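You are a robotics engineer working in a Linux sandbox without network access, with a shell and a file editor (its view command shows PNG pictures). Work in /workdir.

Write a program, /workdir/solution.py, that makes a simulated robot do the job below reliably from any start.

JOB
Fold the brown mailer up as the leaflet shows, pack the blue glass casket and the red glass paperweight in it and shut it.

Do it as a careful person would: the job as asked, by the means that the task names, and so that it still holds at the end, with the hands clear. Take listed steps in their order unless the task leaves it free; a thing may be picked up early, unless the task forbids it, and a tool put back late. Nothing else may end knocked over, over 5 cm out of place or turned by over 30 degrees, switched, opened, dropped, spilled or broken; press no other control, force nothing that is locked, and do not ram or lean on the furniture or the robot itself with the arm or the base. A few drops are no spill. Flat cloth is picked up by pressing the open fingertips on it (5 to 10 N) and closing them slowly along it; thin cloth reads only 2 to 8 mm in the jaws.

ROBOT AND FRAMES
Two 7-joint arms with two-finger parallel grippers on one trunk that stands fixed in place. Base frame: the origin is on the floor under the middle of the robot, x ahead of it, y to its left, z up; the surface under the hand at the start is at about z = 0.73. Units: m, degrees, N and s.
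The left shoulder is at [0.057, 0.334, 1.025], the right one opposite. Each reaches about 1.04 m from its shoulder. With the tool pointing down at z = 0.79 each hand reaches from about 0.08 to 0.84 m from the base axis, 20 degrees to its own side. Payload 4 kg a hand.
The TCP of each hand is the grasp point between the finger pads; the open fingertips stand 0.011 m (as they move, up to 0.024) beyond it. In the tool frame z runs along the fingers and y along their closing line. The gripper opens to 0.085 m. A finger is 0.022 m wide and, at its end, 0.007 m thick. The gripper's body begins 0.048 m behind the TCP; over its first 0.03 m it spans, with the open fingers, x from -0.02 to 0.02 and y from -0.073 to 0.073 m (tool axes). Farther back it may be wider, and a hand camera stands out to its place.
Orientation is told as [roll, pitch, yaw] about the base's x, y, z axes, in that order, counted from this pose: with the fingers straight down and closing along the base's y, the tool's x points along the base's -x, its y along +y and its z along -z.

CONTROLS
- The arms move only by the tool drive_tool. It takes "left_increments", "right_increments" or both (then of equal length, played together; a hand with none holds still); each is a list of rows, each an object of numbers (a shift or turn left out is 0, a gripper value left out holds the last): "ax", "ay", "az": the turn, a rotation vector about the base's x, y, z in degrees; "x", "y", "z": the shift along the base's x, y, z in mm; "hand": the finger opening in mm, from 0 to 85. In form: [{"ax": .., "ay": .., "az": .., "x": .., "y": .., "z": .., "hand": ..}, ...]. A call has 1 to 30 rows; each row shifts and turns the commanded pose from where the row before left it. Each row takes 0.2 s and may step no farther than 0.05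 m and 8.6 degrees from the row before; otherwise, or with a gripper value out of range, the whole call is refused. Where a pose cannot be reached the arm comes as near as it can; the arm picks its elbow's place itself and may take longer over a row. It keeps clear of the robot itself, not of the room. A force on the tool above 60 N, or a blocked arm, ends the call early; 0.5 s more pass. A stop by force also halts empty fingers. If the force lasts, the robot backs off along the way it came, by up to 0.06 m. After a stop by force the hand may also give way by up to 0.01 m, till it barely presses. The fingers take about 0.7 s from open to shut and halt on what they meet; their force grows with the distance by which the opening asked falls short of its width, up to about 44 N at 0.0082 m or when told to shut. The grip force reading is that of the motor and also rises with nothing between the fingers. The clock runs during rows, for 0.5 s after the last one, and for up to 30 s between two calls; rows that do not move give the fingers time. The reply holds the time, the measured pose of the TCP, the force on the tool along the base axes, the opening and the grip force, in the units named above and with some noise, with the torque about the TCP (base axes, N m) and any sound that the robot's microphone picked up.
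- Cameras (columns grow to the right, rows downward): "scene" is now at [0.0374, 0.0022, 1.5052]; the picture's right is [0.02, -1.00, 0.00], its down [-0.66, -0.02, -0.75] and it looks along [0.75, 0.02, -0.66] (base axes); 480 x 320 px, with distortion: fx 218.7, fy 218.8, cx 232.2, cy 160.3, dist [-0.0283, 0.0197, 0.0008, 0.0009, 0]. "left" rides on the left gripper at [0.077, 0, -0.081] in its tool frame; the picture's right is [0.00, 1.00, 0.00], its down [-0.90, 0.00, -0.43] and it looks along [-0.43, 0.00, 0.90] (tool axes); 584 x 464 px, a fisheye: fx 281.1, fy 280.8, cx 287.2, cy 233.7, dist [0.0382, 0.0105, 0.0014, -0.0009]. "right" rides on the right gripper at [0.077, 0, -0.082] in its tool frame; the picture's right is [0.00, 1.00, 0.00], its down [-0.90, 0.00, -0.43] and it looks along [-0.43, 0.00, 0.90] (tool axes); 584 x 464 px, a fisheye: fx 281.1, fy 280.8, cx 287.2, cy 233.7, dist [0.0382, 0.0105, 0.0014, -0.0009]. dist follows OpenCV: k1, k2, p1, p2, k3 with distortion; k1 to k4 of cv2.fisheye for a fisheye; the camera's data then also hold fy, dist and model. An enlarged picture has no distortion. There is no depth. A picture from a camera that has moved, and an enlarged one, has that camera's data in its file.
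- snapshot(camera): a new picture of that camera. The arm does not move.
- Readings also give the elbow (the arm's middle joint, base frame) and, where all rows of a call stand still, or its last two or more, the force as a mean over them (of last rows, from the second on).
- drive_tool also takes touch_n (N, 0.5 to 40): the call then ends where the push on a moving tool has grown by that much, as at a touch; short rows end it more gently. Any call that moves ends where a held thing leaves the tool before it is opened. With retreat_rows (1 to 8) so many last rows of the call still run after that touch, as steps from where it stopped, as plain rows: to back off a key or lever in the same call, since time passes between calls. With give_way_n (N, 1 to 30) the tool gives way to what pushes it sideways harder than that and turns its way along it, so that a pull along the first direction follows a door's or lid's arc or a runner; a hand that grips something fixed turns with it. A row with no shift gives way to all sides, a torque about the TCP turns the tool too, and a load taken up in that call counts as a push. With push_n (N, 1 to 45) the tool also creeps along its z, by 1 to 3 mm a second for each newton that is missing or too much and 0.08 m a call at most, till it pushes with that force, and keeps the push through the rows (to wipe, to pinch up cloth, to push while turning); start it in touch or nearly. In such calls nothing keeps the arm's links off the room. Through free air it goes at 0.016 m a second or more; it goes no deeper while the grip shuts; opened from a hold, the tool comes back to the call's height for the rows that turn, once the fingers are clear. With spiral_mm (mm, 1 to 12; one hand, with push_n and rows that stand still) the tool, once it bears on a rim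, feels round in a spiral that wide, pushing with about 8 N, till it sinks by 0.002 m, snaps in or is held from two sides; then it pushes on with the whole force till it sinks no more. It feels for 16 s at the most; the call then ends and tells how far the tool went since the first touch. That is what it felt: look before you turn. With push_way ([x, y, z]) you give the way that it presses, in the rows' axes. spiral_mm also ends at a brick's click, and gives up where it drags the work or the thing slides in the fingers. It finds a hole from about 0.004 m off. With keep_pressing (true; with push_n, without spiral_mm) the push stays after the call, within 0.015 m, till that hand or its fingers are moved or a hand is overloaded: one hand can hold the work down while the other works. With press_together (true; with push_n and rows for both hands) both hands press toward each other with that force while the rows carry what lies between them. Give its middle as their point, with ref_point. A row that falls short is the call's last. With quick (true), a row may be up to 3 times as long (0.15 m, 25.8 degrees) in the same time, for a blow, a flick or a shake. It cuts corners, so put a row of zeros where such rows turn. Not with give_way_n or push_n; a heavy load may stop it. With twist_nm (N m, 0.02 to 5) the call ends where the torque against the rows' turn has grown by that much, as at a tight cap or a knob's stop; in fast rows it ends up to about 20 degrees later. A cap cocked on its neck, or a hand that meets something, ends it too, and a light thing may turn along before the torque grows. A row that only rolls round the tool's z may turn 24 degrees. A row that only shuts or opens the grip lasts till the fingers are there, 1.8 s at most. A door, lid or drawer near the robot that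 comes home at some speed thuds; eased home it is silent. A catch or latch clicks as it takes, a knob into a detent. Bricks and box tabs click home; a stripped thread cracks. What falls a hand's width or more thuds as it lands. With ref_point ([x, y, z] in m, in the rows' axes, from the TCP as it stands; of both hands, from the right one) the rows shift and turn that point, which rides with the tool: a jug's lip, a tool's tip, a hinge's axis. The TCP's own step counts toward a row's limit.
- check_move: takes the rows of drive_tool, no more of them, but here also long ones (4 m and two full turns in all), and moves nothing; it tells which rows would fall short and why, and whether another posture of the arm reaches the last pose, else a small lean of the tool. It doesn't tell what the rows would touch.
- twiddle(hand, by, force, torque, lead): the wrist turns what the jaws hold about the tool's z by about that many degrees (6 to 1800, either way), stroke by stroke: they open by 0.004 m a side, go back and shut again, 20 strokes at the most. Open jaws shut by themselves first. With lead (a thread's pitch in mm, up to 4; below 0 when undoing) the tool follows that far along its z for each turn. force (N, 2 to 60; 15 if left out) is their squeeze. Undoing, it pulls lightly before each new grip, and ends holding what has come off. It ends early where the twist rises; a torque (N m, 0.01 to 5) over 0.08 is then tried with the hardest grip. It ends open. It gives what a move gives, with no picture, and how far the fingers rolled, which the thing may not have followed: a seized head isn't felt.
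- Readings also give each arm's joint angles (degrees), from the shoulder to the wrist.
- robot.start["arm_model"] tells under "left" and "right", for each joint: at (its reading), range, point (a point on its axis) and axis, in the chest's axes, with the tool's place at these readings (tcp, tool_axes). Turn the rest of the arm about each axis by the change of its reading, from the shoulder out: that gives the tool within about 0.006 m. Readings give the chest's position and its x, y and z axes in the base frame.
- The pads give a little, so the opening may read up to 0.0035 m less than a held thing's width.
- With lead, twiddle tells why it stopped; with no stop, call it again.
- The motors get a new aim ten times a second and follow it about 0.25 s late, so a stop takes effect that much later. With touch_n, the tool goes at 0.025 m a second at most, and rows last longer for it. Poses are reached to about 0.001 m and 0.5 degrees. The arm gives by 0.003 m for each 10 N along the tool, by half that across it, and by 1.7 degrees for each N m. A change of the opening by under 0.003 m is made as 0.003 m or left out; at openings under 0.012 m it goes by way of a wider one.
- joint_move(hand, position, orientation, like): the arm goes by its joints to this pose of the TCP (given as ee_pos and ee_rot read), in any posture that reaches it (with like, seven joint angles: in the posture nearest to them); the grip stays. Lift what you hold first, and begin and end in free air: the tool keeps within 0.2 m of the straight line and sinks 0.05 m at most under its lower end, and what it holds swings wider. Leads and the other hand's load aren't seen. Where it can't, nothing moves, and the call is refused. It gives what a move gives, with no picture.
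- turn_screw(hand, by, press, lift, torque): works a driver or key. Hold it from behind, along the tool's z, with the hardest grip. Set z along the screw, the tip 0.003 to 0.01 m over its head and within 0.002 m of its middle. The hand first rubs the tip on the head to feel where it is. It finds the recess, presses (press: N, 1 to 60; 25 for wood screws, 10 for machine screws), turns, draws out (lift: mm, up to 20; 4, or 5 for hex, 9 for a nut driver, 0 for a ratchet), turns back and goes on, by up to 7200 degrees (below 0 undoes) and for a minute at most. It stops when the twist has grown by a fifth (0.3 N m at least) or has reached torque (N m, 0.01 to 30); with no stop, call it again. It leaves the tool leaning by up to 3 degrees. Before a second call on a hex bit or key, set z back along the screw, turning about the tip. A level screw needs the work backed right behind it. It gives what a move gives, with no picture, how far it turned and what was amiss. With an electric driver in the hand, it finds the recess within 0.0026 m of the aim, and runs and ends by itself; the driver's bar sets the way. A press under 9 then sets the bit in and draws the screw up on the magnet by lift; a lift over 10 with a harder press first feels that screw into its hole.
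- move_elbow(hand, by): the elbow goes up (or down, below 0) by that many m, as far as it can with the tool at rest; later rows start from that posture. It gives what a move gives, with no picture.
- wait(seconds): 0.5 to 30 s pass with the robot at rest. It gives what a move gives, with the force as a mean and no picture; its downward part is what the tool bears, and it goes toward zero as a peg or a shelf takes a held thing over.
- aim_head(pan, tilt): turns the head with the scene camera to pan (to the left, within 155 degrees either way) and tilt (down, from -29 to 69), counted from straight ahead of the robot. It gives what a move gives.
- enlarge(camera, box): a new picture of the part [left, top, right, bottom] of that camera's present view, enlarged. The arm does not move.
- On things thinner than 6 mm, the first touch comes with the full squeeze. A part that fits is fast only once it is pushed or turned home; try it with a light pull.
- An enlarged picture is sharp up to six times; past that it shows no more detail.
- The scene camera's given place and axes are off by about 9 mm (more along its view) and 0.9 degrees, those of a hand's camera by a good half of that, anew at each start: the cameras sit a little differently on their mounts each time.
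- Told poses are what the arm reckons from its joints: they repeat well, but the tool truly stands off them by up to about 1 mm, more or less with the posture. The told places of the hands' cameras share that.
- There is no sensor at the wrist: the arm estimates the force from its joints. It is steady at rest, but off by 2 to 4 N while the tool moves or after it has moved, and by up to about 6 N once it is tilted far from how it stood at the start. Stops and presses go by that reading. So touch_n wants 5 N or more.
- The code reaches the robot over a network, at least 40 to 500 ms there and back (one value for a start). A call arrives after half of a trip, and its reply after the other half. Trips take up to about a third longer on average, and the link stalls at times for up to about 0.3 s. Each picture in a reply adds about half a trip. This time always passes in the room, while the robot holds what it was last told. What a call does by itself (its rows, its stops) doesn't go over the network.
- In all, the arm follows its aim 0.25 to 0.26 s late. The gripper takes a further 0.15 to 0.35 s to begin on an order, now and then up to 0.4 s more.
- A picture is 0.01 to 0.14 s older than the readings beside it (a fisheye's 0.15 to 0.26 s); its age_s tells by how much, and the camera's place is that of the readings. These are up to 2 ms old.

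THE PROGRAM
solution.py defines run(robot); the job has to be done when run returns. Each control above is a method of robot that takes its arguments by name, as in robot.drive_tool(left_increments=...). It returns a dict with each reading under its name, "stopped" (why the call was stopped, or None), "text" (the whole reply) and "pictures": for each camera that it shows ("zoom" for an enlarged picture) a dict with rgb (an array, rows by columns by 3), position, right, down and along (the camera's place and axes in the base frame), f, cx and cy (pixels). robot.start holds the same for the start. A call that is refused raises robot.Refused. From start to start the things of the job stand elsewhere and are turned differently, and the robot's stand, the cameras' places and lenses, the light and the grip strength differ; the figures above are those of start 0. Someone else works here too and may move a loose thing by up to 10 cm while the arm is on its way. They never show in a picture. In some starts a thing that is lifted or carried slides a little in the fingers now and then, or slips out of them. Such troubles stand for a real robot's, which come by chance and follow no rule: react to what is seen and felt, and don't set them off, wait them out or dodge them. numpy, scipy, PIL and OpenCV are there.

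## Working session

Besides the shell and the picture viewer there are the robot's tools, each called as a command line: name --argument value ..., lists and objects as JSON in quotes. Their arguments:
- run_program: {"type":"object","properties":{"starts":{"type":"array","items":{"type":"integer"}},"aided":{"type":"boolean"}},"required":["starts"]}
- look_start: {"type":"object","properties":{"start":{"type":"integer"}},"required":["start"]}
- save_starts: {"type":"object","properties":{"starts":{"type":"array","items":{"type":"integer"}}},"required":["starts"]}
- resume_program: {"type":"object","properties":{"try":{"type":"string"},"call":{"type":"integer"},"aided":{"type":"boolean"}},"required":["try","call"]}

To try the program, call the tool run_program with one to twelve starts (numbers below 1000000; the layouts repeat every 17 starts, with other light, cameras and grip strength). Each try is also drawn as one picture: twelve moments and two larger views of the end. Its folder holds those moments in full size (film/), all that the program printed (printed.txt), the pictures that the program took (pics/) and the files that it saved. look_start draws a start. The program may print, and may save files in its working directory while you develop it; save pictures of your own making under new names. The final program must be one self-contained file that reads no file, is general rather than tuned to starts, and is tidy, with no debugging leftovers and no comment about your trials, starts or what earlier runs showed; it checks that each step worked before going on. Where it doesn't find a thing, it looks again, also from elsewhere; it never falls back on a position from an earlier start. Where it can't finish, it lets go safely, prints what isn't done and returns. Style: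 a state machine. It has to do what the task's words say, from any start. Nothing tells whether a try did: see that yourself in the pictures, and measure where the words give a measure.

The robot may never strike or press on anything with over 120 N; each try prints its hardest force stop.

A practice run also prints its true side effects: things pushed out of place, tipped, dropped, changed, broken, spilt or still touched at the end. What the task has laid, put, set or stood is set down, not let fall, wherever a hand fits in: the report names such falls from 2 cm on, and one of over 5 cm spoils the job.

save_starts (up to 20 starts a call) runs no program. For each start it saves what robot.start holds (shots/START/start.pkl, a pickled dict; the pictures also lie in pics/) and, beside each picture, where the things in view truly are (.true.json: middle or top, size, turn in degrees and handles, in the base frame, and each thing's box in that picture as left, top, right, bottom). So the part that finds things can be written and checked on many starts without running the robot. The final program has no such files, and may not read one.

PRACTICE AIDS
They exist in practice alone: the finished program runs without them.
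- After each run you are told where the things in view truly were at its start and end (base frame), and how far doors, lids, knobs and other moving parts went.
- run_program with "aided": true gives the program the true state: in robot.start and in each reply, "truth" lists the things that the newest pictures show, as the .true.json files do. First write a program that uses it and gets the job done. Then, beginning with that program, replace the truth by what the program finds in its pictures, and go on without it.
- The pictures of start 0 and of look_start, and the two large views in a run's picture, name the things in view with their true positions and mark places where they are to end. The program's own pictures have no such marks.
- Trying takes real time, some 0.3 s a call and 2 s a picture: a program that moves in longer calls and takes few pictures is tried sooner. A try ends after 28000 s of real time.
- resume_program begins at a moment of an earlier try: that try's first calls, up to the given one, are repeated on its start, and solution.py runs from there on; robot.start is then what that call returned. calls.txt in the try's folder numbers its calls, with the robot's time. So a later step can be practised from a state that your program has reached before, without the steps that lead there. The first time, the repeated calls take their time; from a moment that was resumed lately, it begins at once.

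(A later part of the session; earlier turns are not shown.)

```bash
cd /workdir; cat src/a_base.py src/b_view.py
```

```text
"""Fold a flat mailer into a box, pack two glass things in it and shut it.

Lengths are in mm and angles in degrees. The mailer's frame has its origin on the table under the middle
of the base panel, u toward the right side wall, v toward the lid and z up.
"""
import re
from collections import Counter, namedtuple

import cv2
import numpy as np
from scipy.optimize import least_squares
from scipy.spatial.transform import Rotation

TABLE_Z = 730.0
UP, DOWN = np.array([0, 0, 1.0]), np.array([0, 0, -1.0])
LEFT, RIGHT = -1, 1
FRONT, BACK = -1, 1
HAND = {LEFT: "left", RIGHT: "right"}
SUFFIX = {LEFT: "L", RIGHT: "R"}


class Setback(Exception):
    """A step did not go as it should. It may name an earlier state to go back to."""

    def __init__(self, reason, back_to=None):
        super().__init__(reason)
        self.back_to = back_to


def require(condition, reason, back_to=None):
    if not condition:
        raise Setback(reason, back_to)


# ---------------------------------------------------------------- geometry

def cos_sin(angle):
    return np.cos(np.radians(angle)), np.sin(np.radians(angle))


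def wrap(angle):
    return (angle + 180) % 360 - 180


def unit(vector):
    vector = np.asarray(vector, float)
    return vector / (np.linalg.norm(vector, axis=-1, keepdims=True) + 1e-12)


def turned(vector):
    """Rotation matrix of a rotation vector given in degrees."""
    return cv2.Rodrigues(np.radians(np.asarray(vector, float)))[0]


def about_u(angle):
    return turned([angle, 0, 0])


def about_v(angle):
    return turned([0, angle, 0])


def about_z(angle):
    return turned([0, 0, angle])


def spaced(outline, gap):
    """Points along a closed outline, at most gap apart, and the direction of the outline at each."""
    points, ways = [], []
    for a, b in zip(outline, np.roll(outline, -1, 0)):
        count = int(np.ceil(np.linalg.norm(b - a) / gap))
        points += [a + (b - a) * (i + .5) / count for i in range(count)]
        ways += [unit(b - a)] * count
    return np.array(points), np.array(ways)


def distance(place, other):
    """How far apart two places on the table are, with a degree of heading counted as 3 mm."""
    return np.linalg.norm([*(place[:2] - other[:2]), 3 * wrap(place[2] - other[2])])


class Frame:
    """A place and a heading on the table."""

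    def __init__(self, x, y, yaw):
        self.place = np.array([x, y, yaw], float)
        self.origin = np.array([x, y, TABLE_Z])
        self.axes = about_z(yaw)

    def to_world(self, points):
        return np.asarray(points, float) @ self.axes.T + self.origin

    def from_world(self, points):
        return (np.asarray(points, float) - self.origin) @ self.axes


# ---------------------------------------------------------------- the mailer

CARD_THICKNESS = 3.0


class Panel:
    """A panel of the flat blank, hinged to its parent at a point and lying away from it in a direction."""

    def __init__(self, parent, hinge, away, outline):
        self.parent, self.away = parent, away
        self.hinge = np.r_[hinge, CARD_THICKNESS / 2]
        outline = np.array(outline, float)
        if cv2.contourArea(outline.astype(np.float32), oriented=True) < 0:
            outline = outline[::-1]
        self.corners = np.c_[outline, np.full(len(outline), CARD_THICKNESS / 2)]
        self.rim, self.along = spaced(self.corners, 6)
        self.outward = np.cross(self.along, UP)


def cut_panels():
    def symmetric(half):
        return half + [(-u, v) for u, v in half[::-1]]

    panels = {
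        "base": Panel(None, (0, 0), None, symmetric([(88.3, -56.5), (88.3, 56.5)])),
        "front": Panel("base", (0, -56.5), (0, -1),
                       symmetric([(3, -114), (9, -118), (11, -124.5), (85, -124.5), (85, -56.5)])),
        "back": Panel("base", (0, 56.5), (0, 1), symmetric([(85, 56.5), (85, 124.6)])),
        "lid": Panel("back", (0, 124.6), (0, 1), symmetric([(77, 124.6), (77, 234.4)])),
        "tuck": Panel("lid", (0, 234.4), (0, 1),
                      symmetric([(72, 234.4), (72, 273), (69, 284), (61, 292), (50, 295)])),
    }
    lug = [(85, 58.8), (133, 58.8), (137, 63), (137, 106), (113, 120), (85, 121.5)]
    wing = [(77, 127), (89, 127.5), (100, 131), (113, 141), (125, 155), (135, 172), (135, 207), (77, 227)]
    outer = [(88.3, -56.5), (96, -58), (156.3, -58), (156.3, 58), (96, 58), (88.3, 56.5)]
    top = [(156.3, -54), (163, -54), (163, 54), (156.3, 54)]
    inner = [(163, 53.5), (229, 51), (229, 41), (231.5, 39), (231.5, 21), (229, 19)]
    inner += [(u, -v) for u, v in inner[::-1]]
    for side, x in SUFFIX.items():
        for name, parent, hinge, outline in (
                ("back ear", "back", 85, lug), ("front ear", "front", 85, [(u, -v) for u, v in lug]),
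                ("wing", "lid", 77, wing), ("outer", "base", 88.3, outer),
                ("top", "outer" + x, 156.3, top), ("inner", "top" + x, 163, inner)):
            panels[name + x] = Panel(parent, (side * hinge, 0), (side, 0), [(side * u, v) for u, v in outline])
    return panels


PANELS = cut_panels()
WALL = {FRONT: "front", BACK: "back"}


def folded(angles):
    """For each panel, the rotation and shift that take it from the flat blank to its place at these folds."""
    places = {"base": (np.eye(3), np.zeros(3))}
    for name, panel in PANELS.items():
        if panel.parent:
            fold = turned(np.array([panel.away[1], -panel.away[0], 0.0]) * angles.get(name, 0))
            axes, shift = places[panel.parent]
            places[name] = axes @ fold, axes @ (panel.hinge - fold @ panel.hinge) + shift
    return places


def on_panel(name, point, angles):
    """Where a point of the flat panel comes to lie, and the panel's axes there."""
    axes, shift = folded(angles)[name]
    return axes @ np.asarray(point, float) + shift, axes


RIM = np.vstack([panel.rim for panel in PANELS.values()])
RIM_ALONG = np.vstack([panel.along for panel in PANELS.values()])
RIM_OUTWARD = np.vstack([panel.outward for panel in PANELS.values()])
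RIM_PANEL = np.concatenate([[i] * len(panel.rim) for i, panel in enumerate(PANELS.values())])


def rim_at(frame, angles, offset=0.0):
    """The rim points of all panels in the base frame; offset moves them within the flat blank first."""
    axes, shifts = (np.array(x)[RIM_PANEL] for x in zip(*folded(angles).values()))
    return frame.to_world(np.einsum("nij,nj->ni", axes, RIM + offset) + shifts)


# ---------------------------------------------------------------- pictures

def largest_hull(mask):
    """The convex hull of a mask's large parts."""
    mask = cv2.morphologyEx(mask.astype(np.uint8), cv2.MORPH_OPEN, np.ones((5, 5)))
    count, labels, stats, _ = cv2.connectedComponentsWithStats(mask)
    if count > 1:
        areas = stats[1:, cv2.CC_STAT_AREA]
        large = np.isin(labels, 1 + np.flatnonzero(areas > .1 * areas.max()))
        mask = cv2.fillConvexPoly(np.zeros_like(mask), cv2.convexHull(cv2.findNonZero(large.astype(np.uint8))), 1)
    return mask > 0


class View:
    """A picture with its camera, and where it shows card, bare table and the floor beyond the table's edge."""

    def __init__(self, camera, picture, mounts, casts):
        self.camera, self.mounts = camera, mounts
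        self.position = np.array(picture["position"]) * 1000
        self.axes = np.array([picture["right"], picture["down"], picture["along"]])
        self.focus = np.array([picture["f"], picture.get("fy", picture["f"])])
        self.centre = np.array([picture["cx"], picture["cy"]])
        self.model, self.dist = picture.get("model"), picture.get("dist")
        self.rgb = cv2.GaussianBlur(picture["rgb"].astype(np.float32), (0, 0), .8)
        self.light = np.log(self.rgb + 4)
        red, blue = self.light[..., 0] - self.light[..., 1], self.light[..., 2] - self.light[..., 1]
        self.lit = self.rgb.max(2) > 28
        if camera not in casts:
            casts[camera] = self.table_colour(red, blue)
        self.red, self.blue = red - casts[camera][0], blue - casts[camera][1]
        self.table = self.lit & (abs(self.red) < .15) & (abs(self.blue) < .11)
        self.top = largest_hull(self.table)
        shade = self.light[..., 1] - np.median(self.light[..., 1][self.table]) if self.top.any() else 0
        beyond = ~self.top & (camera != "scene")  # the head looks under the table, where much is as brown as card
        self.card = (self.lit & (self.red > .22) & (self.red < .9) & (self.blue < -.03)
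                     & (self.top | beyond & (shade > -.1)))
        self.ground = self.table | beyond & (self.blue > .03) & (shade > -1)
        self.vote = self.card.astype(np.float32) - self.ground

    def table_colour(self, red, blue):
        """The table's colour as this camera shows it: the greenest that is common in front of the robot."""
        plan = TableMap(self, 8, corner=(400, -300), size=(600, 1000))
        colours = np.dstack([plan.of(red), plan.of(blue)])[plan.of(self.rgb[..., 1]) > 40]
        require(len(colours) > 100, "the table is not in view")
        near = colours.max(1) <= np.percentile(colours.max(1), 12)
        for _ in range(4):
            colour = np.median(colours[near], axis=0)
            near = abs(colours - colour).max(1) < .1
        return colour

    def eye(self):
        """Where the camera stands, allowing for how it sits on its mount."""
        mount = self.mounts[self.camera]
        return self.position - mount[:3] @ turned(mount[3:]) @ self.axes

    def project(self, points):
        """Pixels of points in the base frame."""
        mount = self.mounts[self.camera]
        d = (points - self.position) @ (turned(mount[3:]) @ self.axes).T + mount[:3]
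        radius = np.hypot(d[..., 0], d[..., 1]) + 1e-9
        if self.model == "fisheye":
            angle = np.minimum(np.arctan2(radius, d[..., 2]), 1.5)
            xy = d[..., :2] * (angle * np.polyval([*self.dist[::-1], 1], angle ** 2) / radius)[..., None]
        else:
            xy = d[..., :2] / np.maximum(d[..., 2:], radius[..., None] / 2)
            if self.dist is not None:
                k1, k2, p1, p2, k3 = self.dist
                x, y, r2 = xy[..., 0], xy[..., 1], (xy ** 2).sum(-1)
                skew = np.stack([2 * p1 * x * y + p2 * (r2 + 2 * x * x), p1 * (r2 + 2 * y * y) + 2 * p2 * x * y], -1)
                xy = xy * np.polyval([k3, k2, k1, 1], r2)[..., None] + skew
        return xy * self.focus + self.centre

    @staticmethod
    def sample(image, pixels):
        pixels = pixels.astype(np.float32)
        return cv2.remap(image.astype(np.float32), pixels[..., 0], pixels[..., 1], cv2.INTER_LINEAR)

    def silhouette(self, frame, angles):
        mask = np.zeros(self.card.shape, np.uint8)
        for face in (-1, 1):
            pixels = self.project(rim_at(frame, angles, UP * face * CARD_THICKNESS / 2))
            for i in range(len(PANELS)):
                cv2.fillPoly(mask, [np.round(pixels[RIM_PANEL == i] * 16).astype(np.int32)], 1, shift=4)
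        return mask

    def overlap(self, frame, angles):
        """Card less bare ground inside the mailer's silhouette, in square mm at the mailer's distance."""
        scale = np.linalg.norm(frame.origin - self.position) / self.focus[0]
        return float(self.vote[self.silhouette(frame, angles) > 0].sum()) * scale ** 2

    def rim_pixels(self, frame, angles):
        """For each rim point: its pixel, the outward normal there and half the rim's width in pixels."""
        pixels = self.project(rim_at(frame, angles))
        along, outward, across = (self.project(rim_at(frame, angles, way)) - pixels
                                  for way in (RIM_ALONG, RIM_OUTWARD, UP * CARD_THICKNESS / 2))
        normals = unit(along[:, ::-1] * [1, -1])
        normals *= np.where((normals * outward).sum(1) < 0, -1, 1)[:, None]
        return pixels, normals, abs((normals * across).sum(1))

    def edges(self, frame, angles, reach):
        """Match the silhouette to card-against-ground edges within reach pixels.

        Gives the matched rim points, their normals, where along these they were seen, and how many other
        points of the silhouette the picture contradicts.
        """
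        pixels, normals, half = self.rim_pixels(frame, angles)
        pixels = pixels + normals * half[:, None]
        mask = self.silhouette(frame, angles)
        free = self.sample(mask, pixels[:, None] + normals[:, None] * np.array([2.5, 5])[:, None]).max(1) < .2
        steps = np.arange(-reach - 3, reach + 3.1, .5)
        line = pixels[:, None] + normals[:, None] * steps[:, None]
        brown = np.minimum(self.red - .2, 1.5 * (.01 - self.blue))
        brown, card, ground, table = (self.sample(image, line) for image in (brown, self.card, self.ground, self.table))
        crossing = (brown[:, 6:-7] > 0) & (brown[:, 7:-6] <= 0) & (card[:, 2:-11] > .5) & (ground[:, 12:-1] > .5)
        best = np.where(crossing, abs(steps[6:-7]), np.inf).argmin(1)
        found = free & crossing.any(1)
        i = np.flatnonzero(found)
        before, after = brown[i, best[i] + 6], brown[i, best[i] + 7]
        offset = steps[best[i] + 6] + .5 * before / (before - after) - half[i]
        middle = len(steps) // 2
        lacking = (table[:, middle - 5] > .5) & (table[:, middle] > .5)
        beyond = self.sample(self.table, pixels[:, None] + normals[:, None] * np.arange(6, 41, 4)[:, None])
        wrong = free & ~found & (lacking | (card[:, middle + 6] > .5) & (beyond.max(1) > .9))
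        return i, normals[i], (pixels[i] * normals[i]).sum(1) + offset, int(wrong.sum())


Fit = namedtuple("Fit", "frame angles points share")


def fit_mailer(views, frame, angles, free=(), calibrate=False):
    """Fit the mailer's place, the named folds and, if asked, the cameras' mounts to the pictures' edges.

    Gives the frame, the folds, the number of edge points that agree and their share of all that tell.
    """
    cameras = sorted({view.camera for view in views}) if calibrate else []
    mounts = views[0].mounts
    prior = np.r_[frame.place, [angles.get(name, 0) for name in free], np.zeros(6 * len(cameras))]
    spread = np.r_[20, 20, 5, [4] * len(free), [6, 6, 6, .6, .6, .6] * len(cameras)]

    def unpack(x):
        mounts.update(zip(cameras, x[3 + len(free):].reshape(-1, 6).copy()))
        return Frame(*x[:3]), {**angles, **dict(zip(free, x[3:]))}

    def misfit(x):
        rim = rim_at(*unpack(x))
        errors = [(view.project(rim[i]) * normals).sum(1) - seen for view, (i, normals, seen, _) in zip(views, matches)]
        return np.concatenate(errors + [(x - prior) / spread])

    x = np.r_[prior[:3 + len(free)], np.ravel([mounts[camera] for camera in cameras])]
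    for reach in (18, 12, 8, 5, 3) if calibrate else (9, 5, 3):
        matches = [view.edges(*unpack(x), reach) for view in views]
        x = least_squares(misfit, x, loss="cauchy", f_scale=reach / 4, x_scale=spread, max_nfev=8).x
    errors = misfit(x)[:-len(x)]
    agree = int((abs(errors) < 2).sum())
    return Fit(*unpack(x), agree, agree / (len(errors) + sum(match[3] for match in matches) + 1))


class TableMap:
    """A picture laid out on a level plane, as a grid over the base frame's x and y."""

    def __init__(self, view, cell, height=0.0, corner=(150, -650), size=(1000, 1450)):
        self.view, self.cell, self.corner = view, cell, np.array(corner, float)
        self.x, self.y = np.mgrid[0:size[0]:cell, 0:size[1]:cell] + self.corner[:, None, None]
        self.pixels = view.project(np.dstack([self.x, self.y, np.full(self.x.shape, TABLE_Z + height)]))

    def of(self, image):
        return self.view.sample(image, self.pixels)


def find_blank(view):
    """The frame at which the flat blank, with bare table around it, best matches the picture."""
    plan, half = TableMap(view, 8), 42
    vote = cv2.copyMakeBorder(plan.of(view.vote), *[half] * 4, cv2.BORDER_CONSTANT)
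    results = []
    for yaw in range(-180, 180, 4):
        mask = np.zeros((2 * half + 1,) * 2, np.uint8)
        for panel in PANELS.values():
            cells = (panel.corners @ about_z(yaw).T)[:, 1::-1] / plan.cell + half
            cv2.fillPoly(mask, [np.round(cells * 16).astype(np.int32)], 1, shift=4)
        ring = cv2.dilate(mask, np.ones((7, 7), np.uint8)) - mask
        pattern = (mask / mask.sum() - ring / ring.sum()).astype(np.float32)
        _, score, _, (column, row) = cv2.minMaxLoc(cv2.matchTemplate(vote, pattern, cv2.TM_CCORR))
        results.append((score, plan.x[row, column], plan.y[row, column], yaw))
    score, *place = max(results)
    return Frame(*place) if score > 1 else None
```

```bash
cd /workdir; cat src/c_rig.py src/e_poses.py
```

```text
# ---------------------------------------------------------------- arms and hands

SHOULDER = {LEFT: np.array([57, 334, 1025.0]), RIGHT: np.array([57, -334, 1025.0])}
HOME = {LEFT: (400, 540, 1000), RIGHT: (380, -400, 1000)}
HOME_JOINTS = {LEFT: [-30, 20, 0, 90, 0, 70, 0], RIGHT: [10, 20, 0, 90, 0, 70, 0]}
TOOL_AT_REST = np.diag([-1.0, 1, -1])
TIP_TO_WRIST, WRIST_REACH = 333, 690


def tip_length(opening):
    """How far the fingertips stand beyond the TCP; they swing on links as the gripper closes."""
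    return 11 + np.sqrt(57.1 ** 2 - (opening / 2 - 5.5) ** 2) - np.sqrt(57.1 ** 2 - 37 ** 2)


def tool_axes(fingers, camera):
    """Tool axes with the fingers pointing one way and the camera's side facing as near as may be another."""
    z = unit(fingers)
    x = unit(np.asarray(camera) - z * (z @ camera))
    return np.c_[x, np.cross(z, x), z]


def leaning(azimuth, lean, camera):
    """Tool axes of a hand that points down with its wrist leaning toward an azimuth."""
    return tool_axes(about_z(azimuth) @ about_v(lean) @ DOWN, camera)


def mirrored(side, axes):
    """The right hand's axes as they are, or mirrored for the left hand."""
    return np.diag([side, 1, 1]) @ axes @ np.diag([1, side, 1])


def corner_drop(axes):
    """How far the lowest corner of the closed fingertips lies below their middle."""
    return 11 * abs(axes[2, 0]) + 7 * abs(axes[2, 1])


def reaching(side, point, beyond=TIP_TO_WRIST, least=0):
    """The most upright direction of the fingers from which the arm reaches a point in the base frame."""
    inward = unit((SHOULDER[side] - point) * [1, 1, 0])
    for lean in range(least, 60, 2):
        c, s = cos_sin(lean)
        fingers = DOWN * c - inward * s
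        if np.linalg.norm(point - fingers * beyond - SHOULDER[side]) < WRIST_REACH:
            break
    return fingers


class Pose(namedtuple("Pose", "tip axes opening", defaults=[0])):
    """The point between the fingertips, the tool's axes and the opening, in the mailer's frame."""

    def moved(self, *shift):
        return self._replace(tip=np.add(self.tip, shift))

    def backed(self, length):
        return self._replace(tip=self.tip - self.axes[:, 2] * length)

    def swung(self, angle):
        return self._replace(axes=about_z(angle) @ self.axes)

    def opened(self, opening):
        return self._replace(opening=opening)


class Arm:
    """Kinematics of one arm in the base frame."""

    def __init__(self, start, side):
        model, chest = start["arm_model"][HAND[side]], np.array(start["chest axes"])
        self.at, self.limits = np.array(model["at"]), np.array(model["range"]).T + [[2], [-2]]
        self.points = (model["point"] @ chest + start["chest position"]) * 1000
        self.pivots = unit(model["axis"] @ chest)
        self.tcp = (model["tcp"] @ chest + start["chest position"]) * 1000
        self.axes = Rotation.from_matrix((model["tool_axes"] @ chest).T).as_matrix()

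    def forward(self, joints):
        turn, shift, points, pivots = np.eye(3), np.zeros(3), [], []
        for point, pivot, angle in zip(self.points, self.pivots, joints - self.at):
            points.append(turn @ point + shift)
            pivots.append(turn @ pivot)
            step = turned(pivot * angle)
            turn, shift = turn @ step, shift + turn @ (point - step @ point)
        return turn @ self.tcp + shift, turn @ self.axes, np.array(points), np.array(pivots)

    def solve(self, joints, tcp, axes):
        """Joint angles for a pose, found from the given ones; the last joint may wind without end."""
        joints, (low, high) = np.array(joints, float), self.limits.copy()
        low[6], high[6] = -720, 720
        for _ in range(60):
            now, now_axes, points, pivots = self.forward(joints)
            error = np.r_[(tcp - now) / 300, Rotation.from_matrix(axes @ now_axes.T).as_rotvec()]
            if np.linalg.norm(error) < 2e-3:
                break
            jacobian = np.r_[np.cross(pivots, now - points).T / 300, pivots.T]
            inverse = jacobian.T @ np.linalg.inv(jacobian @ jacobian.T + 1e-3 * np.eye(6))
            ease = -np.sign(joints) * np.maximum(0, abs(joints) - high + 12) * [0, .5, 0, 0, .5, .5, 0]
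            ease[2] = -.02 * joints[2]
            step = np.degrees(inverse @ error) + (np.eye(7) - inverse @ jacobian) @ ease
            joints = np.clip(joints + step * min(1, 15 / (abs(step).max() + 1e-9)), low, high)
        return joints


class Rig:
    """Both hands, moved through poses that are given in the mailer's frame."""

    def __init__(self, robot):
        self.robot, self.reading = robot, robot.start
        self.arms = {side: Arm(robot.start, side) for side in HAND}
        self.frame = Frame(0, 0, 0)
        self.aim = {side: self.tcp(side) for side in HAND}
        self.asked = {side: self.width(side) for side in HAND}
        self.braced = {}
        self.clicks = 0

    def call(self, control, **arguments):
        try:
            reply = getattr(self.robot, control)(**arguments)
        except self.robot.Refused as refusal:
            raise Setback(str(refusal)) from refusal
        if "left_ee_pos" in reply:
            self.reading = reply
        self.clicks += sum(line.count("click") for line in reply["text"].splitlines() if "heard" in line)
        return reply

    def read(self, side, name):
        return np.array(self.reading[f"{HAND[side]}_{name}"])

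    def width(self, side):
        return float(self.read(side, "gripper_width")) * 1000

    def force(self, side):
        return self.read(side, "ft_force") @ self.frame.axes

    def tcp(self, side):
        turn = Rotation.from_euler("xyz", self.read(side, "ee_rot"), degrees=True)
        return self.read(side, "ee_pos") * 1000, turn.as_matrix() @ TOOL_AT_REST

    def pose_of(self, tcp, axes, opening):
        return Pose(self.frame.from_world(tcp + axes[:, 2] * tip_length(opening)), self.frame.axes.T @ axes, opening)

    def tcp_of(self, pose):
        axes = self.frame.axes @ pose.axes
        return self.frame.to_world(pose.tip) - axes[:, 2] * tip_length(pose.opening), axes

    def pose(self, side):
        return self.pose_of(*self.tcp(side), max(self.asked[side], 0))

    def sync(self, *sides):
        """Count further moves from where the hands really are."""
        self.aim.update({side: self.tcp(side) for side in sides})

    def wait(self, seconds):
        self.call("wait", seconds=seconds)

    def rows(self, paths, step, turn):
        """Rows for drive_tool along the paths, and for each row the index of the pose that it heads for."""
        rows, heading = {side: [] for side in paths}, []
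        for i, poses in enumerate(zip(*paths.values())):
            legs = {}
            for side, pose in zip(paths, poses):
                (tcp, axes), (new_tcp, new_axes) = self.aim[side], self.tcp_of(pose)
                legs[side] = np.r_[new_tcp - tcp, Rotation.from_matrix(new_axes @ axes.T).as_rotvec(degrees=True)]
                self.aim[side] = new_tcp, new_axes
            count = max(int(max(np.linalg.norm(leg[:3]) / step, np.linalg.norm(leg[3:]) / turn)) + 1
                        for leg in legs.values())
            heading += [i] * count
            for side, pose in zip(paths, poses):
                row = dict(zip(("x", "y", "z", "ax", "ay", "az"), (legs[side] / count).tolist()))
                if abs(pose.opening - self.asked[side]) > .5:
                    row["hand"] = self.asked[side] = float(np.clip(pose.opening, 0, 85))
                rows[side] += [row] * count
        return rows, heading

    def play(self, rows, slack, options):
        """Send rows, going on past those that fall short by slack in all. Gives why and in which row it ended."""
        done = missed = 0
        while done < len(next(iter(rows.values()))):
            batch = {f"{HAND[side]}_increments": rows[side][done:done + 30] for side in rows}
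            reply = self.call("drive_tool", **batch, **options)
            if reply["stopped"]:
                row = re.search(r"row (\d+)", reply["stopped"])
                return reply["stopped"], done + (int(row[1]) - 1 if row else 0)
            short = re.search(r"row (\d+):[^;]*; short by ([\d.]+) m and ([\d.]+) degrees", reply["text"])
            missed += max(float(short[2]) * 1000, float(short[3])) if short else 0
            if missed > slack or "out of reach" in reply["text"] and not short:
                return "a pose is out of reach", done
            done += int(short[1]) if short else 30
        return None, done

    def move_both(self, paths, step=20, turn=7, slack=10, carrying=False, **options):
        """Drive hands along paths of equal length. Tells whether a touch that was asked for ended the move."""
        for _ in range(8):
            rows, heading = self.rows(paths, step, turn)
            reason, row = self.play(rows, slack, options)
            if reason is None:
                return False
            self.sync(*paths)
            self.asked.update(dict.fromkeys(paths, -1))
            if "changed by" in reason and "touch_n" in options:
                return True
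            if carrying or "left the tool" not in reason:
                break
            paths = {side: path[heading[row]:] for side, path in paths.items()}
        raise Setback(reason)

    def move(self, side, path, step=20, **options):
        return self.move_both({side: list(path)}, step, **options)

    def route(self, side, goal):
        """The straight way to a pose.

        The hand rolls on the half that is farther from the mailer, the way round that keeps its last joint in range.
        """
        (tcp, axes), (new_tcp, new_axes) = self.aim[side], self.tcp_of(goal)
        swing = unit(np.cross(axes[:, 2], new_axes[:, 2])) * np.degrees(
            np.arccos(np.clip(axes[:, 2] @ new_axes[:, 2], -1, 1)))
        rest = (turned(swing) @ axes).T @ new_axes
        roll = np.degrees(np.arctan2(rest[1, 0], rest[0, 0]))

        steps = np.arange(1, 9) / 8
        nearing = np.linalg.norm(new_tcp - self.frame.origin) < np.linalg.norm(tcp - self.frame.origin)
        rolled = np.clip(2 * steps - (not nearing), 0, 1)

        def way(roll):
            return [(tcp + (new_tcp - tcp) * t, turned(swing * t) @ axes @ about_z(roll * share))
                    for t, share in zip(steps, rolled)]

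        def winding(roll):
            joints = self.read(side, "joint angles")
            for target in way(roll):
                joints = self.arms[side].solve(joints, *target)
            return abs(joints[6])

        if winding(roll) > 150:
            roll = min(roll, roll - 360 * np.sign(roll), key=winding)
        return [self.pose_of(*target, goal.opening) for target in way(roll)]

    def fly_both(self, goals, **options):
        """Go through free air, and end with the elbows up, where they are clear of each other and the room."""
        for _ in range(2):
            self.sync(*goals)
            self.move_both({side: self.route(side, goal) for side, goal in goals.items()}, 45, 8.4, 80, **options)
            for side in goals:
                if abs(self.read(side, "joint angles")[2]) > 25:
                    self.call("move_elbow", hand=HAND[side], by=.4)
            off = max(max(np.linalg.norm(self.tcp(side)[0] - self.aim[side][0]),
                          abs(self.tcp(side)[1] - self.aim[side][1]).max() * 100) for side in goals)
            if off < 8:
                return
        require(off < 40, "a pose is out of reach")

    def fly(self, side, goal, **options):
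        self.fly_both({side: goal}, **options)

    def home(self, side):
        """Go by the joints to a place beside the work, in a posture that leaves the view free."""
        if np.linalg.norm(self.tcp(side)[0] - HOME[side]) > 10:
            reply = self.call("joint_move", hand=HAND[side], position=[x / 1000 for x in HOME[side]],
                              orientation=[0, 0, 180], like=HOME_JOINTS[side])
            require(not reply["stopped"], reply["stopped"])
        self.sync(side)

    def rise(self, side, height=260):
        """Go straight up, clear of the mailer."""
        self.sync(side)
        pose = self.pose(side)
        if pose.tip[2] < height - 20:
            self.move(side, [pose.moved(0, 0, height - pose.tip[2])], 45)

    def press(self, side, force, rows, shift=(0, 0)):
        """Push down with a force and keep pushing, shifting sideways in the first three rows. Tells if that held."""
        self.braced[side] = self.braced.get(side, 0) + np.r_[shift, 0]
        x, y, _ = (self.frame.axes @ np.r_[shift, 0] / 3).tolist()
        increments = {f"{HAND[side]}_increments": [{"x": x, "y": y}] * 3 + [{"x": 0}] * (rows - 3)}
        reply = self.call("drive_tool", **increments, push_n=force, push_way=[0, 0, -1], keep_pressing=True)
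        self.sync(side)
        if reply["stopped"]:
            del self.braced[side]
        return not reply["stopped"]

    def bear_down(self, side, force, brace):
        """Press, then shift the hand's aim until the sideways force on it is brace. Tells if that held."""
        return ((side in self.braced or self.press(side, force, 8))
                and self.press(side, force, 6, (self.force(side)[:2] - brace) / 1.3))

    def stop_pressing(self, side):
        """Lift a pressing hand, taking back its sideways shift as the push fades so that it drags nothing."""
        self.sync(side)
        eased = self.pose(side).moved(*(UP * 18 - self.braced.pop(side, 0)))
        self.move(side, [eased, eased.moved(0, 0, 16)], 11)
        self.sync(side)

# ---------------------------------------------------------------- hand poses at the mailer

ERECTED = {"front": 89, "back": 89, **{name + x: angle for x in "LR" for name, angle in (
    ("front ear", 90), ("back ear", 90), ("outer", 90), ("top", 92), ("inner", 88))}}


def against(name, point, angles, axes):
    """Closed fingertips against the outer face of a panel, at a point of the flat blank."""
    spot, panel = on_panel(name, [*point, 0], angles)
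    tip = spot + axes[:, :2] @ ([10, 5] * np.tanh(-5 * panel[:, 2] @ axes[:, :2]))
    return Pose(np.r_[tip[:2], max(tip[2], corner_drop(axes) + 1)], axes)


class Flap:
    """Poses in which the narrow side of the closed fingers lifts a flap that lies on the table."""

    def __init__(self, hinge, away, length, camera):
        self.hinge, self.away = np.r_[hinge, 0.0], np.r_[away, 0.0]
        self.length, self.camera = length, camera

    def nose(self, out, height, lean=0):
        """The fingers' leading corner this far out from the hinge and this high, leaning over the flap."""
        c, s = cos_sin(lean)
        return Pose(self.hinge + self.away * (out + 11 * c) + UP * (height + 11 * s),
                    tool_axes(self.away * s + DOWN * c, self.away * self.camera))

    def at(self, angle, bite, lap=0, lean=0):
        """The flap held at an angle; the fingers press in by bite and reach below its edge by lap."""
        c, s = cos_sin(angle)
        if angle <= 90:
            return self.nose(self.length * c + 1.5 * s - bite * c ** .5, self.length * s - .5 - lap, lean)
        return self.nose((self.length - lap) * c + 1.5 * s, (self.length - lap) * s + 1.5 - 1.5 * c, lean)


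def corner_cage(place, corner, side, heading, gap):
    """Closed fingertips on the table in a notch between an ear and a side wall of the blank lying at a place."""
    frame = Frame(*place)
    half = (11, 7) if heading % 180 == 0 else (7, 11)
    point = frame.to_world([corner[0] * (137 + gap + half[0]), corner[1] * (58 + gap + half[1]), 0])
    axes = tool_axes(reaching(side, point), about_z(place[2] + heading)[:, 0])
    return point + UP * (corner_drop(axes) - 2), axes


def wing_pinch(back, wing, out, opening):
    """The left wing between the fingers, whose tips are this far out from its crease."""
    tip, panel = on_panel("wingL", [-77 - out, 188, 1.5], {"back": back, "wingL": wing})
    return Pose(tip, tool_axes(panel[:, 0], panel[:, 1]), opening)


def behind_back_wall(angle):
    def blend(values):
        return np.interp(angle, [45, 70, 95, 120, 150], values)

    axes = leaning(blend([168, 162, 160, 163, 170]), blend([64, 61, 58, 52, 48]), UP)
    return against("back", (-62, blend([122, 118, 114, 112, 110])), {"back": angle}, axes)


def ear(side, end):
    return f"{WALL[end]} ear{SUFFIX[side]}"


def behind_ear(side, end, angle):
    def blend(back, front):
        return np.interp(angle, [0, 45, 90, 150], back if end == BACK else front)

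    name = ear(side, end)
    axes = leaning(blend([160, 172, 188, 198], [186, 182, 178, 174]), blend([57, 57, 60, 62], [57] * 4), [0, 1, 0])
    point = side * (85 + blend([36, 36, 36, 38], [38, 36, 33, 36])), end * 83
    return against(name, point, {WALL[end]: 86, name: angle}, mirrored(-side, axes))


def behind_wall(end, angle):
    """The right hand behind the front wall, or behind the root of the wing that the back wall carries."""
    if end == BACK:
        return against("wingR", (97, 160), {"back": angle}, mirrored(LEFT, leaning(165, 55, [0, 1, 0])))
    return against("front", (68, -98.5), {"front": angle}, mirrored(LEFT, leaning(190, 57, [0, 1, 0])))


def side_folds(side, outer, top, inner):
    return {"outer" + SUFFIX[side]: outer, "top" + SUFFIX[side]: top, "inner" + SUFFIX[side]: inner}


def under_side(side, outer, bend, lap, lean):
    """The fingers lifting a side flap by its edge; bend is shared by the two creases of the wall's top."""
    name, angles = "inner" + SUFFIX[side], side_folds(side, outer, bend / 2, bend / 2)
    axes = mirrored(side, about_u(8 * outer / 90) @ leaning(0, lean, [1, 0, 0]))
    if outer + bend + lean > 95:
        return against(name, (side * (229 - lap), 0), angles, axes)
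    return Pose(on_panel(name, [side * 229, 0, 0], angles)[0] + axes[:, 2] * lap + axes[:, 0] * 9, axes)


def on_ridge(side, outer, top, lean, depth):
    """The fingertips on the crease between a side wall's top and its inner wall."""
    axes = mirrored(side, about_u(8) @ leaning(0, lean, [1, 0, 0]))
    ridge, _ = on_panel("inner" + SUFFIX[side], [side * 163, 0, 0], side_folds(side, outer, top, 27))
    return Pose(ridge + axes[:, 2] * depth + axes[:, 0] * 2, axes)


def astride_side(side, outer, top, inner, out, lean, opening=None):
    """One finger on the inner wall, this far from its crease; the other on the outer wall unless opened wider."""
    spot, _ = on_panel("inner" + SUFFIX[side], [side * (163 + out), 0, 0], side_folds(side, outer, top, inner))
    axes = about_v(side * lean) @ about_u(22) @ tool_axes(DOWN, [0, 1, 0])
    across = axes[:, 1] * np.sign(axes[0, 1]) * side
    if opening is None:
        opening = (89.8 - side * spot[0]) / abs(across[0])
    return Pose(spot + across * opening / 2 + [0, 2, 4], axes, opening)


def wall_pinch(side, opening):
    return Pose(np.array([side * 85.0, -24, 48]), about_u(20) @ tool_axes(DOWN, [0, -1, 0]), opening)


def tuck_pinch(angle, opening):
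    """The tuck's right corner between the fingers."""
    tip, panel = on_panel("tuck", [42, 262.4, 1.5], {**ERECTED, "tuck": angle})
    c, s = cos_sin(55)
    return Pose(tip, tool_axes(panel @ [-s, -c, 0], panel @ [c, -s, 0]), opening)


def behind_wing(side, angle):
    name = "wing" + SUFFIX[side]
    axes = mirrored(-side, leaning(np.interp(angle, [0, 45, 90, 150], [160, 172, 188, 200]), 72, [0, 1, 0]))
    return against(name, (side * 117, 176.6), {**ERECTED, name: angle}, axes)


def astride_lid(lid, tuck, opening=None):
    """One finger on the tuck, the other on the lid unless opened wider."""
    angles, lean = {**ERECTED, "lid": lid + 1, "tuck": tuck}, np.interp(lid, [20, 55], [0, 20])
    out = np.interp(tuck, [70, 100], [45, 42]) - np.interp(lid, [0, 45, 60, 73], [0, 2, 7, 14])
    spot, _ = on_panel("tuck", [0, 234.4 + out, 0], angles)
    across = np.r_[0, cos_sin(lean)]
    if opening is None:
        point, panel = on_panel("lid", [0, 180, 0], angles)
        opening = (point - spot) @ panel[:, 2] / (across @ panel[:, 2])
    return Pose(spot + across * opening / 2, about_u(lean) @ tool_axes(DOWN, [-1, 0, 0]), opening)


def on_lid(lid, lean=0, opening=76):
    """One finger on the lid, the other clear in front of the box."""
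    spot, _ = on_panel("lid", [0, 189.4, 0], {**ERECTED, "lid": lid + 1})
    return Pose(spot - np.r_[0, cos_sin(lean)] * opening / 2, about_u(lean) @ tool_axes(DOWN, [-1, 0, 0]), opening)
```

```bash
cd /workdir; cat src/z_dev.py; cat src/mk.sh; ls runs/060_start41 | head -30; grep -n "casket" runs/060_start41/log.txt | head -40
```

```text
# ================= development hooks
import pickle, sys, os
np.set_printoptions(precision=1, suppress=True, linewidth=200)
LOG = open('log.txt', 'w')
def say(*a): print(*a, file=LOG, flush=True)
_print = print
def print(*a, **k): _print(*a, **k) if k else _print('PRINT', *a, file=LOG, flush=True) or (str(a[0]).startswith(('Not done', 'The mailer is', 'crash')) and _print(str(a[0])[:60]))
TRUTH, FRESH, NPIC = {}, {}, [0]
_N = {'front wall': 'front', 'back wall': 'back', 'lid': 'lid', 'tuck flap': 'tuck'}
for _s, _x in (('left', 'L'), ('right', 'R')):
    for _a, _b in (('back ear', 'back ear'), ('front ear', 'front ear'), ('lid wing', 'wing'), ('outer wall', 'outer'), ('wall top', 'top'), ('inner wall', 'inner')): _N[_s + ' ' + _a] = _b + _x
def _short(n): return ''.join(w[0] for w in n[:-1].split()) + n[-1] if n[-1] in 'LR' else n[:2]
def _tang(T): return {_N[n]: t['now'] for n, t in T.items() if n in _N and 'now' in t}
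def _side(x):
    A = _tang(TRUTH); k = side_folds(x, 0, 0, 0); return " ".join("%.1f" % A[n] for n in k) + " tab u%.1f z%.1f" % tuple(abs(on_panel("inner" + SUFFIX[x], [x * 231.5, 30, 1.5], A)[0][[0]]).tolist() + [on_panel("inner" + SUFFIX[x], [x * 231.5, 30, 1.5], A)[0][2]])
def _tplace():
    m = TRUTH.get('brown mailer'); return None if m is None else np.r_[np.array(m['centre'][:2]) * 1000, m['yaw']]
def _caller():
    f = sys._getframe(2); out = []
    while f:
        if isinstance(f.f_locals.get('self'), Job) and f.f_code.co_name not in ('approach', '<listcomp>', 'inspect', 'view_from_left_hand', 'step_aside', 'side_bends'): out.append('%s:%d' % (f.f_code.co_name, f.f_lineno))
        f = f.f_back
    return out[0] if out else ''
_call = Rig.call; _last = [{}]
def call(self, control, **a):
    r = _call(self, control, **a); FRESH.clear()
    for t in r.get('truth') or []: n = t['name'].replace('brown mailer ', ''); TRUTH[n] = FRESH[n] = t
    if control in ('drive_tool', 'joint_move', 'move_elbow') or control == 'wait' and a['seconds'] > .6:
        o = '  %-18s %4.0f' % (_caller(), r['time_s']) + {'move_elbow': ' ELBOW', 'joint_move': ' JM'}.get(control, '')
        for s in HAND:
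            if HAND[s] + '_increments' in a or a.get('hand') == HAND[s]:
                o += ' %s%s F%s w%.0f e%.0f q%d/%d/%d/%d' % (HAND[s][0], self.pose_of(*self.tcp(s), self.width(s)).tip.round().astype(int), self.force(s).round().astype(int), self.width(s), np.linalg.norm(self.tcp(s)[0] - self.aim[s][0]), *self.read(s, 'joint angles')[[2, 4, 5, 6]])
        A = _tang(FRESH); ch = {n: v for n, v in A.items() if abs(v - _last[0].get(n, 0)) > 1.5}; _last[0].update(ch)
        o += ' ' + ' '.join('%s=%.0f' % (_short(n), v) for n, v in sorted(ch.items()))
        if _caller().startswith(('roll_in', 'drop_tabs', 'seat_tabs', 'x_')):
            o += ''.join(' | %s g%.0f w%.1f' % (_side(s), self.read(s, 'gripper_force'), self.width(s)) for s in HAND if HAND[s] + '_increments' in a)
        if r['stopped']: o += ' STOP ' + str(r['stopped'])[:90]
        o += ''.join(' ' + l.replace('hand out of reach, approached as far as the arm can', 'SHORT')[:150] for l in r['text'].split('\n') if 'heard' in l or 'out of reach' in l and control != 'move_elbow' or 'stops so far' in l)
        say(re.sub(r'(?<=\S) +', ' ', o).replace('[ ', '['))
    return r
Rig.call = call
_vinit = View.__init__
def vinit(self, camera, picture, *a): _vinit(self, camera, picture, *a); self.raw = picture; self.truth = dict(FRESH)
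View.__init__ = vinit
def _dump(eyes, views, tag, **k):
    NPIC[0] += 1
    pickle.dump(dict(views=[(v.camera, {**v.raw, 'rgb': cv2.imencode('.png', v.raw['rgb'])[1]}) for v in views], mounts=eyes.mounts, casts=eyes.casts, place=eyes.rig.frame.place, angles=dict(eyes.angles), tang=_tang(TRUTH), tplace=_tplace(), truth=dict(TRUTH), tag=tag, wide={k: v for k, v in eyes.wide.raw.items() if k != 'rgb'}, **k), open('v%03d.pkl' % NPIC[0], 'wb'))
_settle = Eyes.settle; _fit = fit_mailer; _q = [0]
def fit_mailer(*a, **k): r = _fit(*a, **k); _q[0] = r[2:]; return r
def settle(self, views, free=()):
    _dump(self, views, _caller(), free=free); before = self.rig.frame.place
    try: _settle(self, views, free)
    finally:
        tp = _tplace(); A = _tang(TRUTH)
        say('SEE %d %s at %s moved %s err %s n=%d q=%.2f' % (NPIC[0], _caller(), self.rig.frame.place, self.rig.frame.place - before, None if tp is None else self.rig.frame.place - tp, *_q[0]), ' '.join('%s=%.0f/%.0f' % (_short(n), v, A.get(n, -99)) for n, v in sorted(self.angles.items()) if n in free or n in A and abs(v - A[n]) > 6))
Eyes.settle = settle
_cal = Eyes.calibrate
def calibrate(self):
    _cal(self); tp = _tplace(); say('CAL', self.rig.frame.place, None if tp is None else self.rig.frame.place - tp, _q[0], *self.mounts.values(), *[(c * 100).round() for c in map(np.array, self.casts.values())])
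Eyes.calibrate = calibrate
_ft = fit_thing; _seen = []
def fit_thing(view, thing, near):
    r = _ft(view, thing, near); t = TRUTH.get(thing.name)
    if not any(view is v for v in _seen): _seen[:] = _seen[-2:] + [view]; _dump(JOB[0].eyes, [view], 'thing', thing=tuple(thing), near=near)
    say('THING', NPIC[0], thing.name[:4], '%.2f' % r[0], r[1], *([] if t is None else ['err', r[1] - np.r_[t['centre'][:2], t.get('foot_top_z', [0, 0])[1]] * 1000, round((r[2] - t['yaw'] - (90 if thing is PAPERWEIGHT else 0) + 90) % 180 - 90), 'tilt', t.get('tilt')])); return r
JOB, CALLS, MODEL = [], [0], [None]
class _Stop(Exception): pass
_attempt = attempt
def attempt(job, name, action):
    JOB[:] = [job]; r = job.rig
    if action is STATES[name].step:
        L = job.layout
        pickle.dump(dict(state=name, mounts=job.eyes.mounts, casts=job.eyes.casts, angles=job.eyes.angles, place=r.frame.place, asked=r.asked, holder=job.holder, braced=r.braced, clicks=r.clicks, layout=L and dict(edge=L.edge, goal=L.goal, room=L.room.astype(np.float16)), wide=job.eyes.wide and job.eyes.wide.raw, model=MODEL[0], calls=CALLS[0], aim=r.aim), open('state_%03d.pkl' % CALLS[0], 'wb'))
        say('STATE', name, 'call', CALLS[0], 'try', job.repeats + 1, *(['goal', L.goal, 'edge', L.edge] if 'blank' in name else []))
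        if name == STOP_AT: raise _Stop
    def logged(job, *a):
        try: action(job, *a)
        except Setback as e:
            say('FAIL', name, action.__name__, repr(e)[:200])
            if HALT: raise _Stop
            raise
    return _attempt(job, name, logged)
_call2 = Rig.call
def call2(self, control, **a):
    CALLS[0] += 1; return _call2(self, control, **a)
Rig.call = call2
_run = run
def run(robot):
    global STOP_AT
    if RESUME and robot.start['time_s'] > 1:
        pass
        S = pickle.load(open(RESUME, 'rb')); CALLS[0] = S['calls']; MODEL[0] = S['model']; robot.start.update({k: v for k, v in S['model'].items() if k not in robot.start})
        _init = Job.__init__
        def init(self, robot):
            _init(self, robot); self.eyes.mounts.update(S['mounts']); self.eyes.angles = S['angles']; self.rig.frame = Frame(*S['place']); self.rig.asked = S['asked']; self.holder = S['holder']
            self.rig.braced = S.get('braced', {}); self.rig.clicks = S.get('clicks', 0); self.rig.aim = S.get('aim', self.rig.aim)
            if 'left_ee_pos' not in robot.start: self.rig.wait(.5)
            self.eyes.casts.update(S.get('casts', dict(left=(-.2, -.23), right=(-.16, -.27)))); self.eyes.wide = View('scene', S['wide'], self.eyes.mounts, self.eyes.casts)
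            L = self.layout = Layout.__new__(Layout); L.edge = S['layout']['edge']; L.room = S['layout']['room'].astype(np.float32); L.plan = TableMap(self.eyes.wide, 5); L.goal = L.best_place()
        Job.__init__ = init
        for n in list(STATES):
            if n == (FIRST or S['state']): break
            del STATES[n]
    else: MODEL[0] = {k: robot.start[k] for k in ('arm_model', 'chest axes', 'chest position')}
    try: _run(robot)
    except _Stop: print('stopped')
    except Exception:
        import traceback; say(traceback.format_exc()); print('crash')
#!/bin/bash
# mk.sh [final] ; env RESUME=state pkl, FIRST=state name, STOP=state name, HALT=1 (stop at first setback), EXTRA=file
cd /workdir/src; cat [a-f]_*.py > /workdir/solution.py
if [ "$1" != final ]; then
echo -e "\nSTOP_AT='$STOP'; RESUME='$RESUME'; FIRST='$FIRST'; HALT='$HALT'" >> /workdir/solution.py; cat z_dev.py $EXTRA >> /workdir/solution.py
fi
python3 -m py_compile /workdir/solution.py && echo built
calls.txt
film
film.png
log.txt
pics
printed.txt
solution.py
state_000.pkl
state_029.pkl
state_044.pkl
state_071.pkl
state_099.pkl
state_129.pkl
state_161.pkl
state_180.pkl
state_198.pkl
state_218.pkl
state_253.pkl
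state_290.pkl
state_330.pkl
state_351.pkl
state_364.pkl
state_394.pkl
state_418.pkl
state_432.pkl
state_464.pkl
state_483.pkl
state_512.pkl
state_538.pkl
state_569.pkl
371:STATE pack the casket call 483 try 1
387:FAIL pack the casket pack Setback('stopped in row 16 (right hand): the held thing left the tool; the commanded pose is now the measured one')
388:PRINT pack the casket: stopped in row 16 (right hand): the held thing left the tool; the commanded pose is now the measured one
399:FAIL pack the casket check_packed Setback('the blue glass casket is not in its place')
400:PRINT pack the casket: the blue glass casket is not in its place
403:STATE pack the casket call 512 try 2
417:FAIL pack the casket pack Setback('the fingers do not pass beside the blue glass casket')
418:PRINT pack the casket: the fingers do not pass beside the blue glass casket
428:FAIL pack the casket check_packed Setback('the blue glass casket is not in its place')
429:PRINT pack the casket: the blue glass casket is not in its place
432:STATE pack the casket call 538 try 3
```

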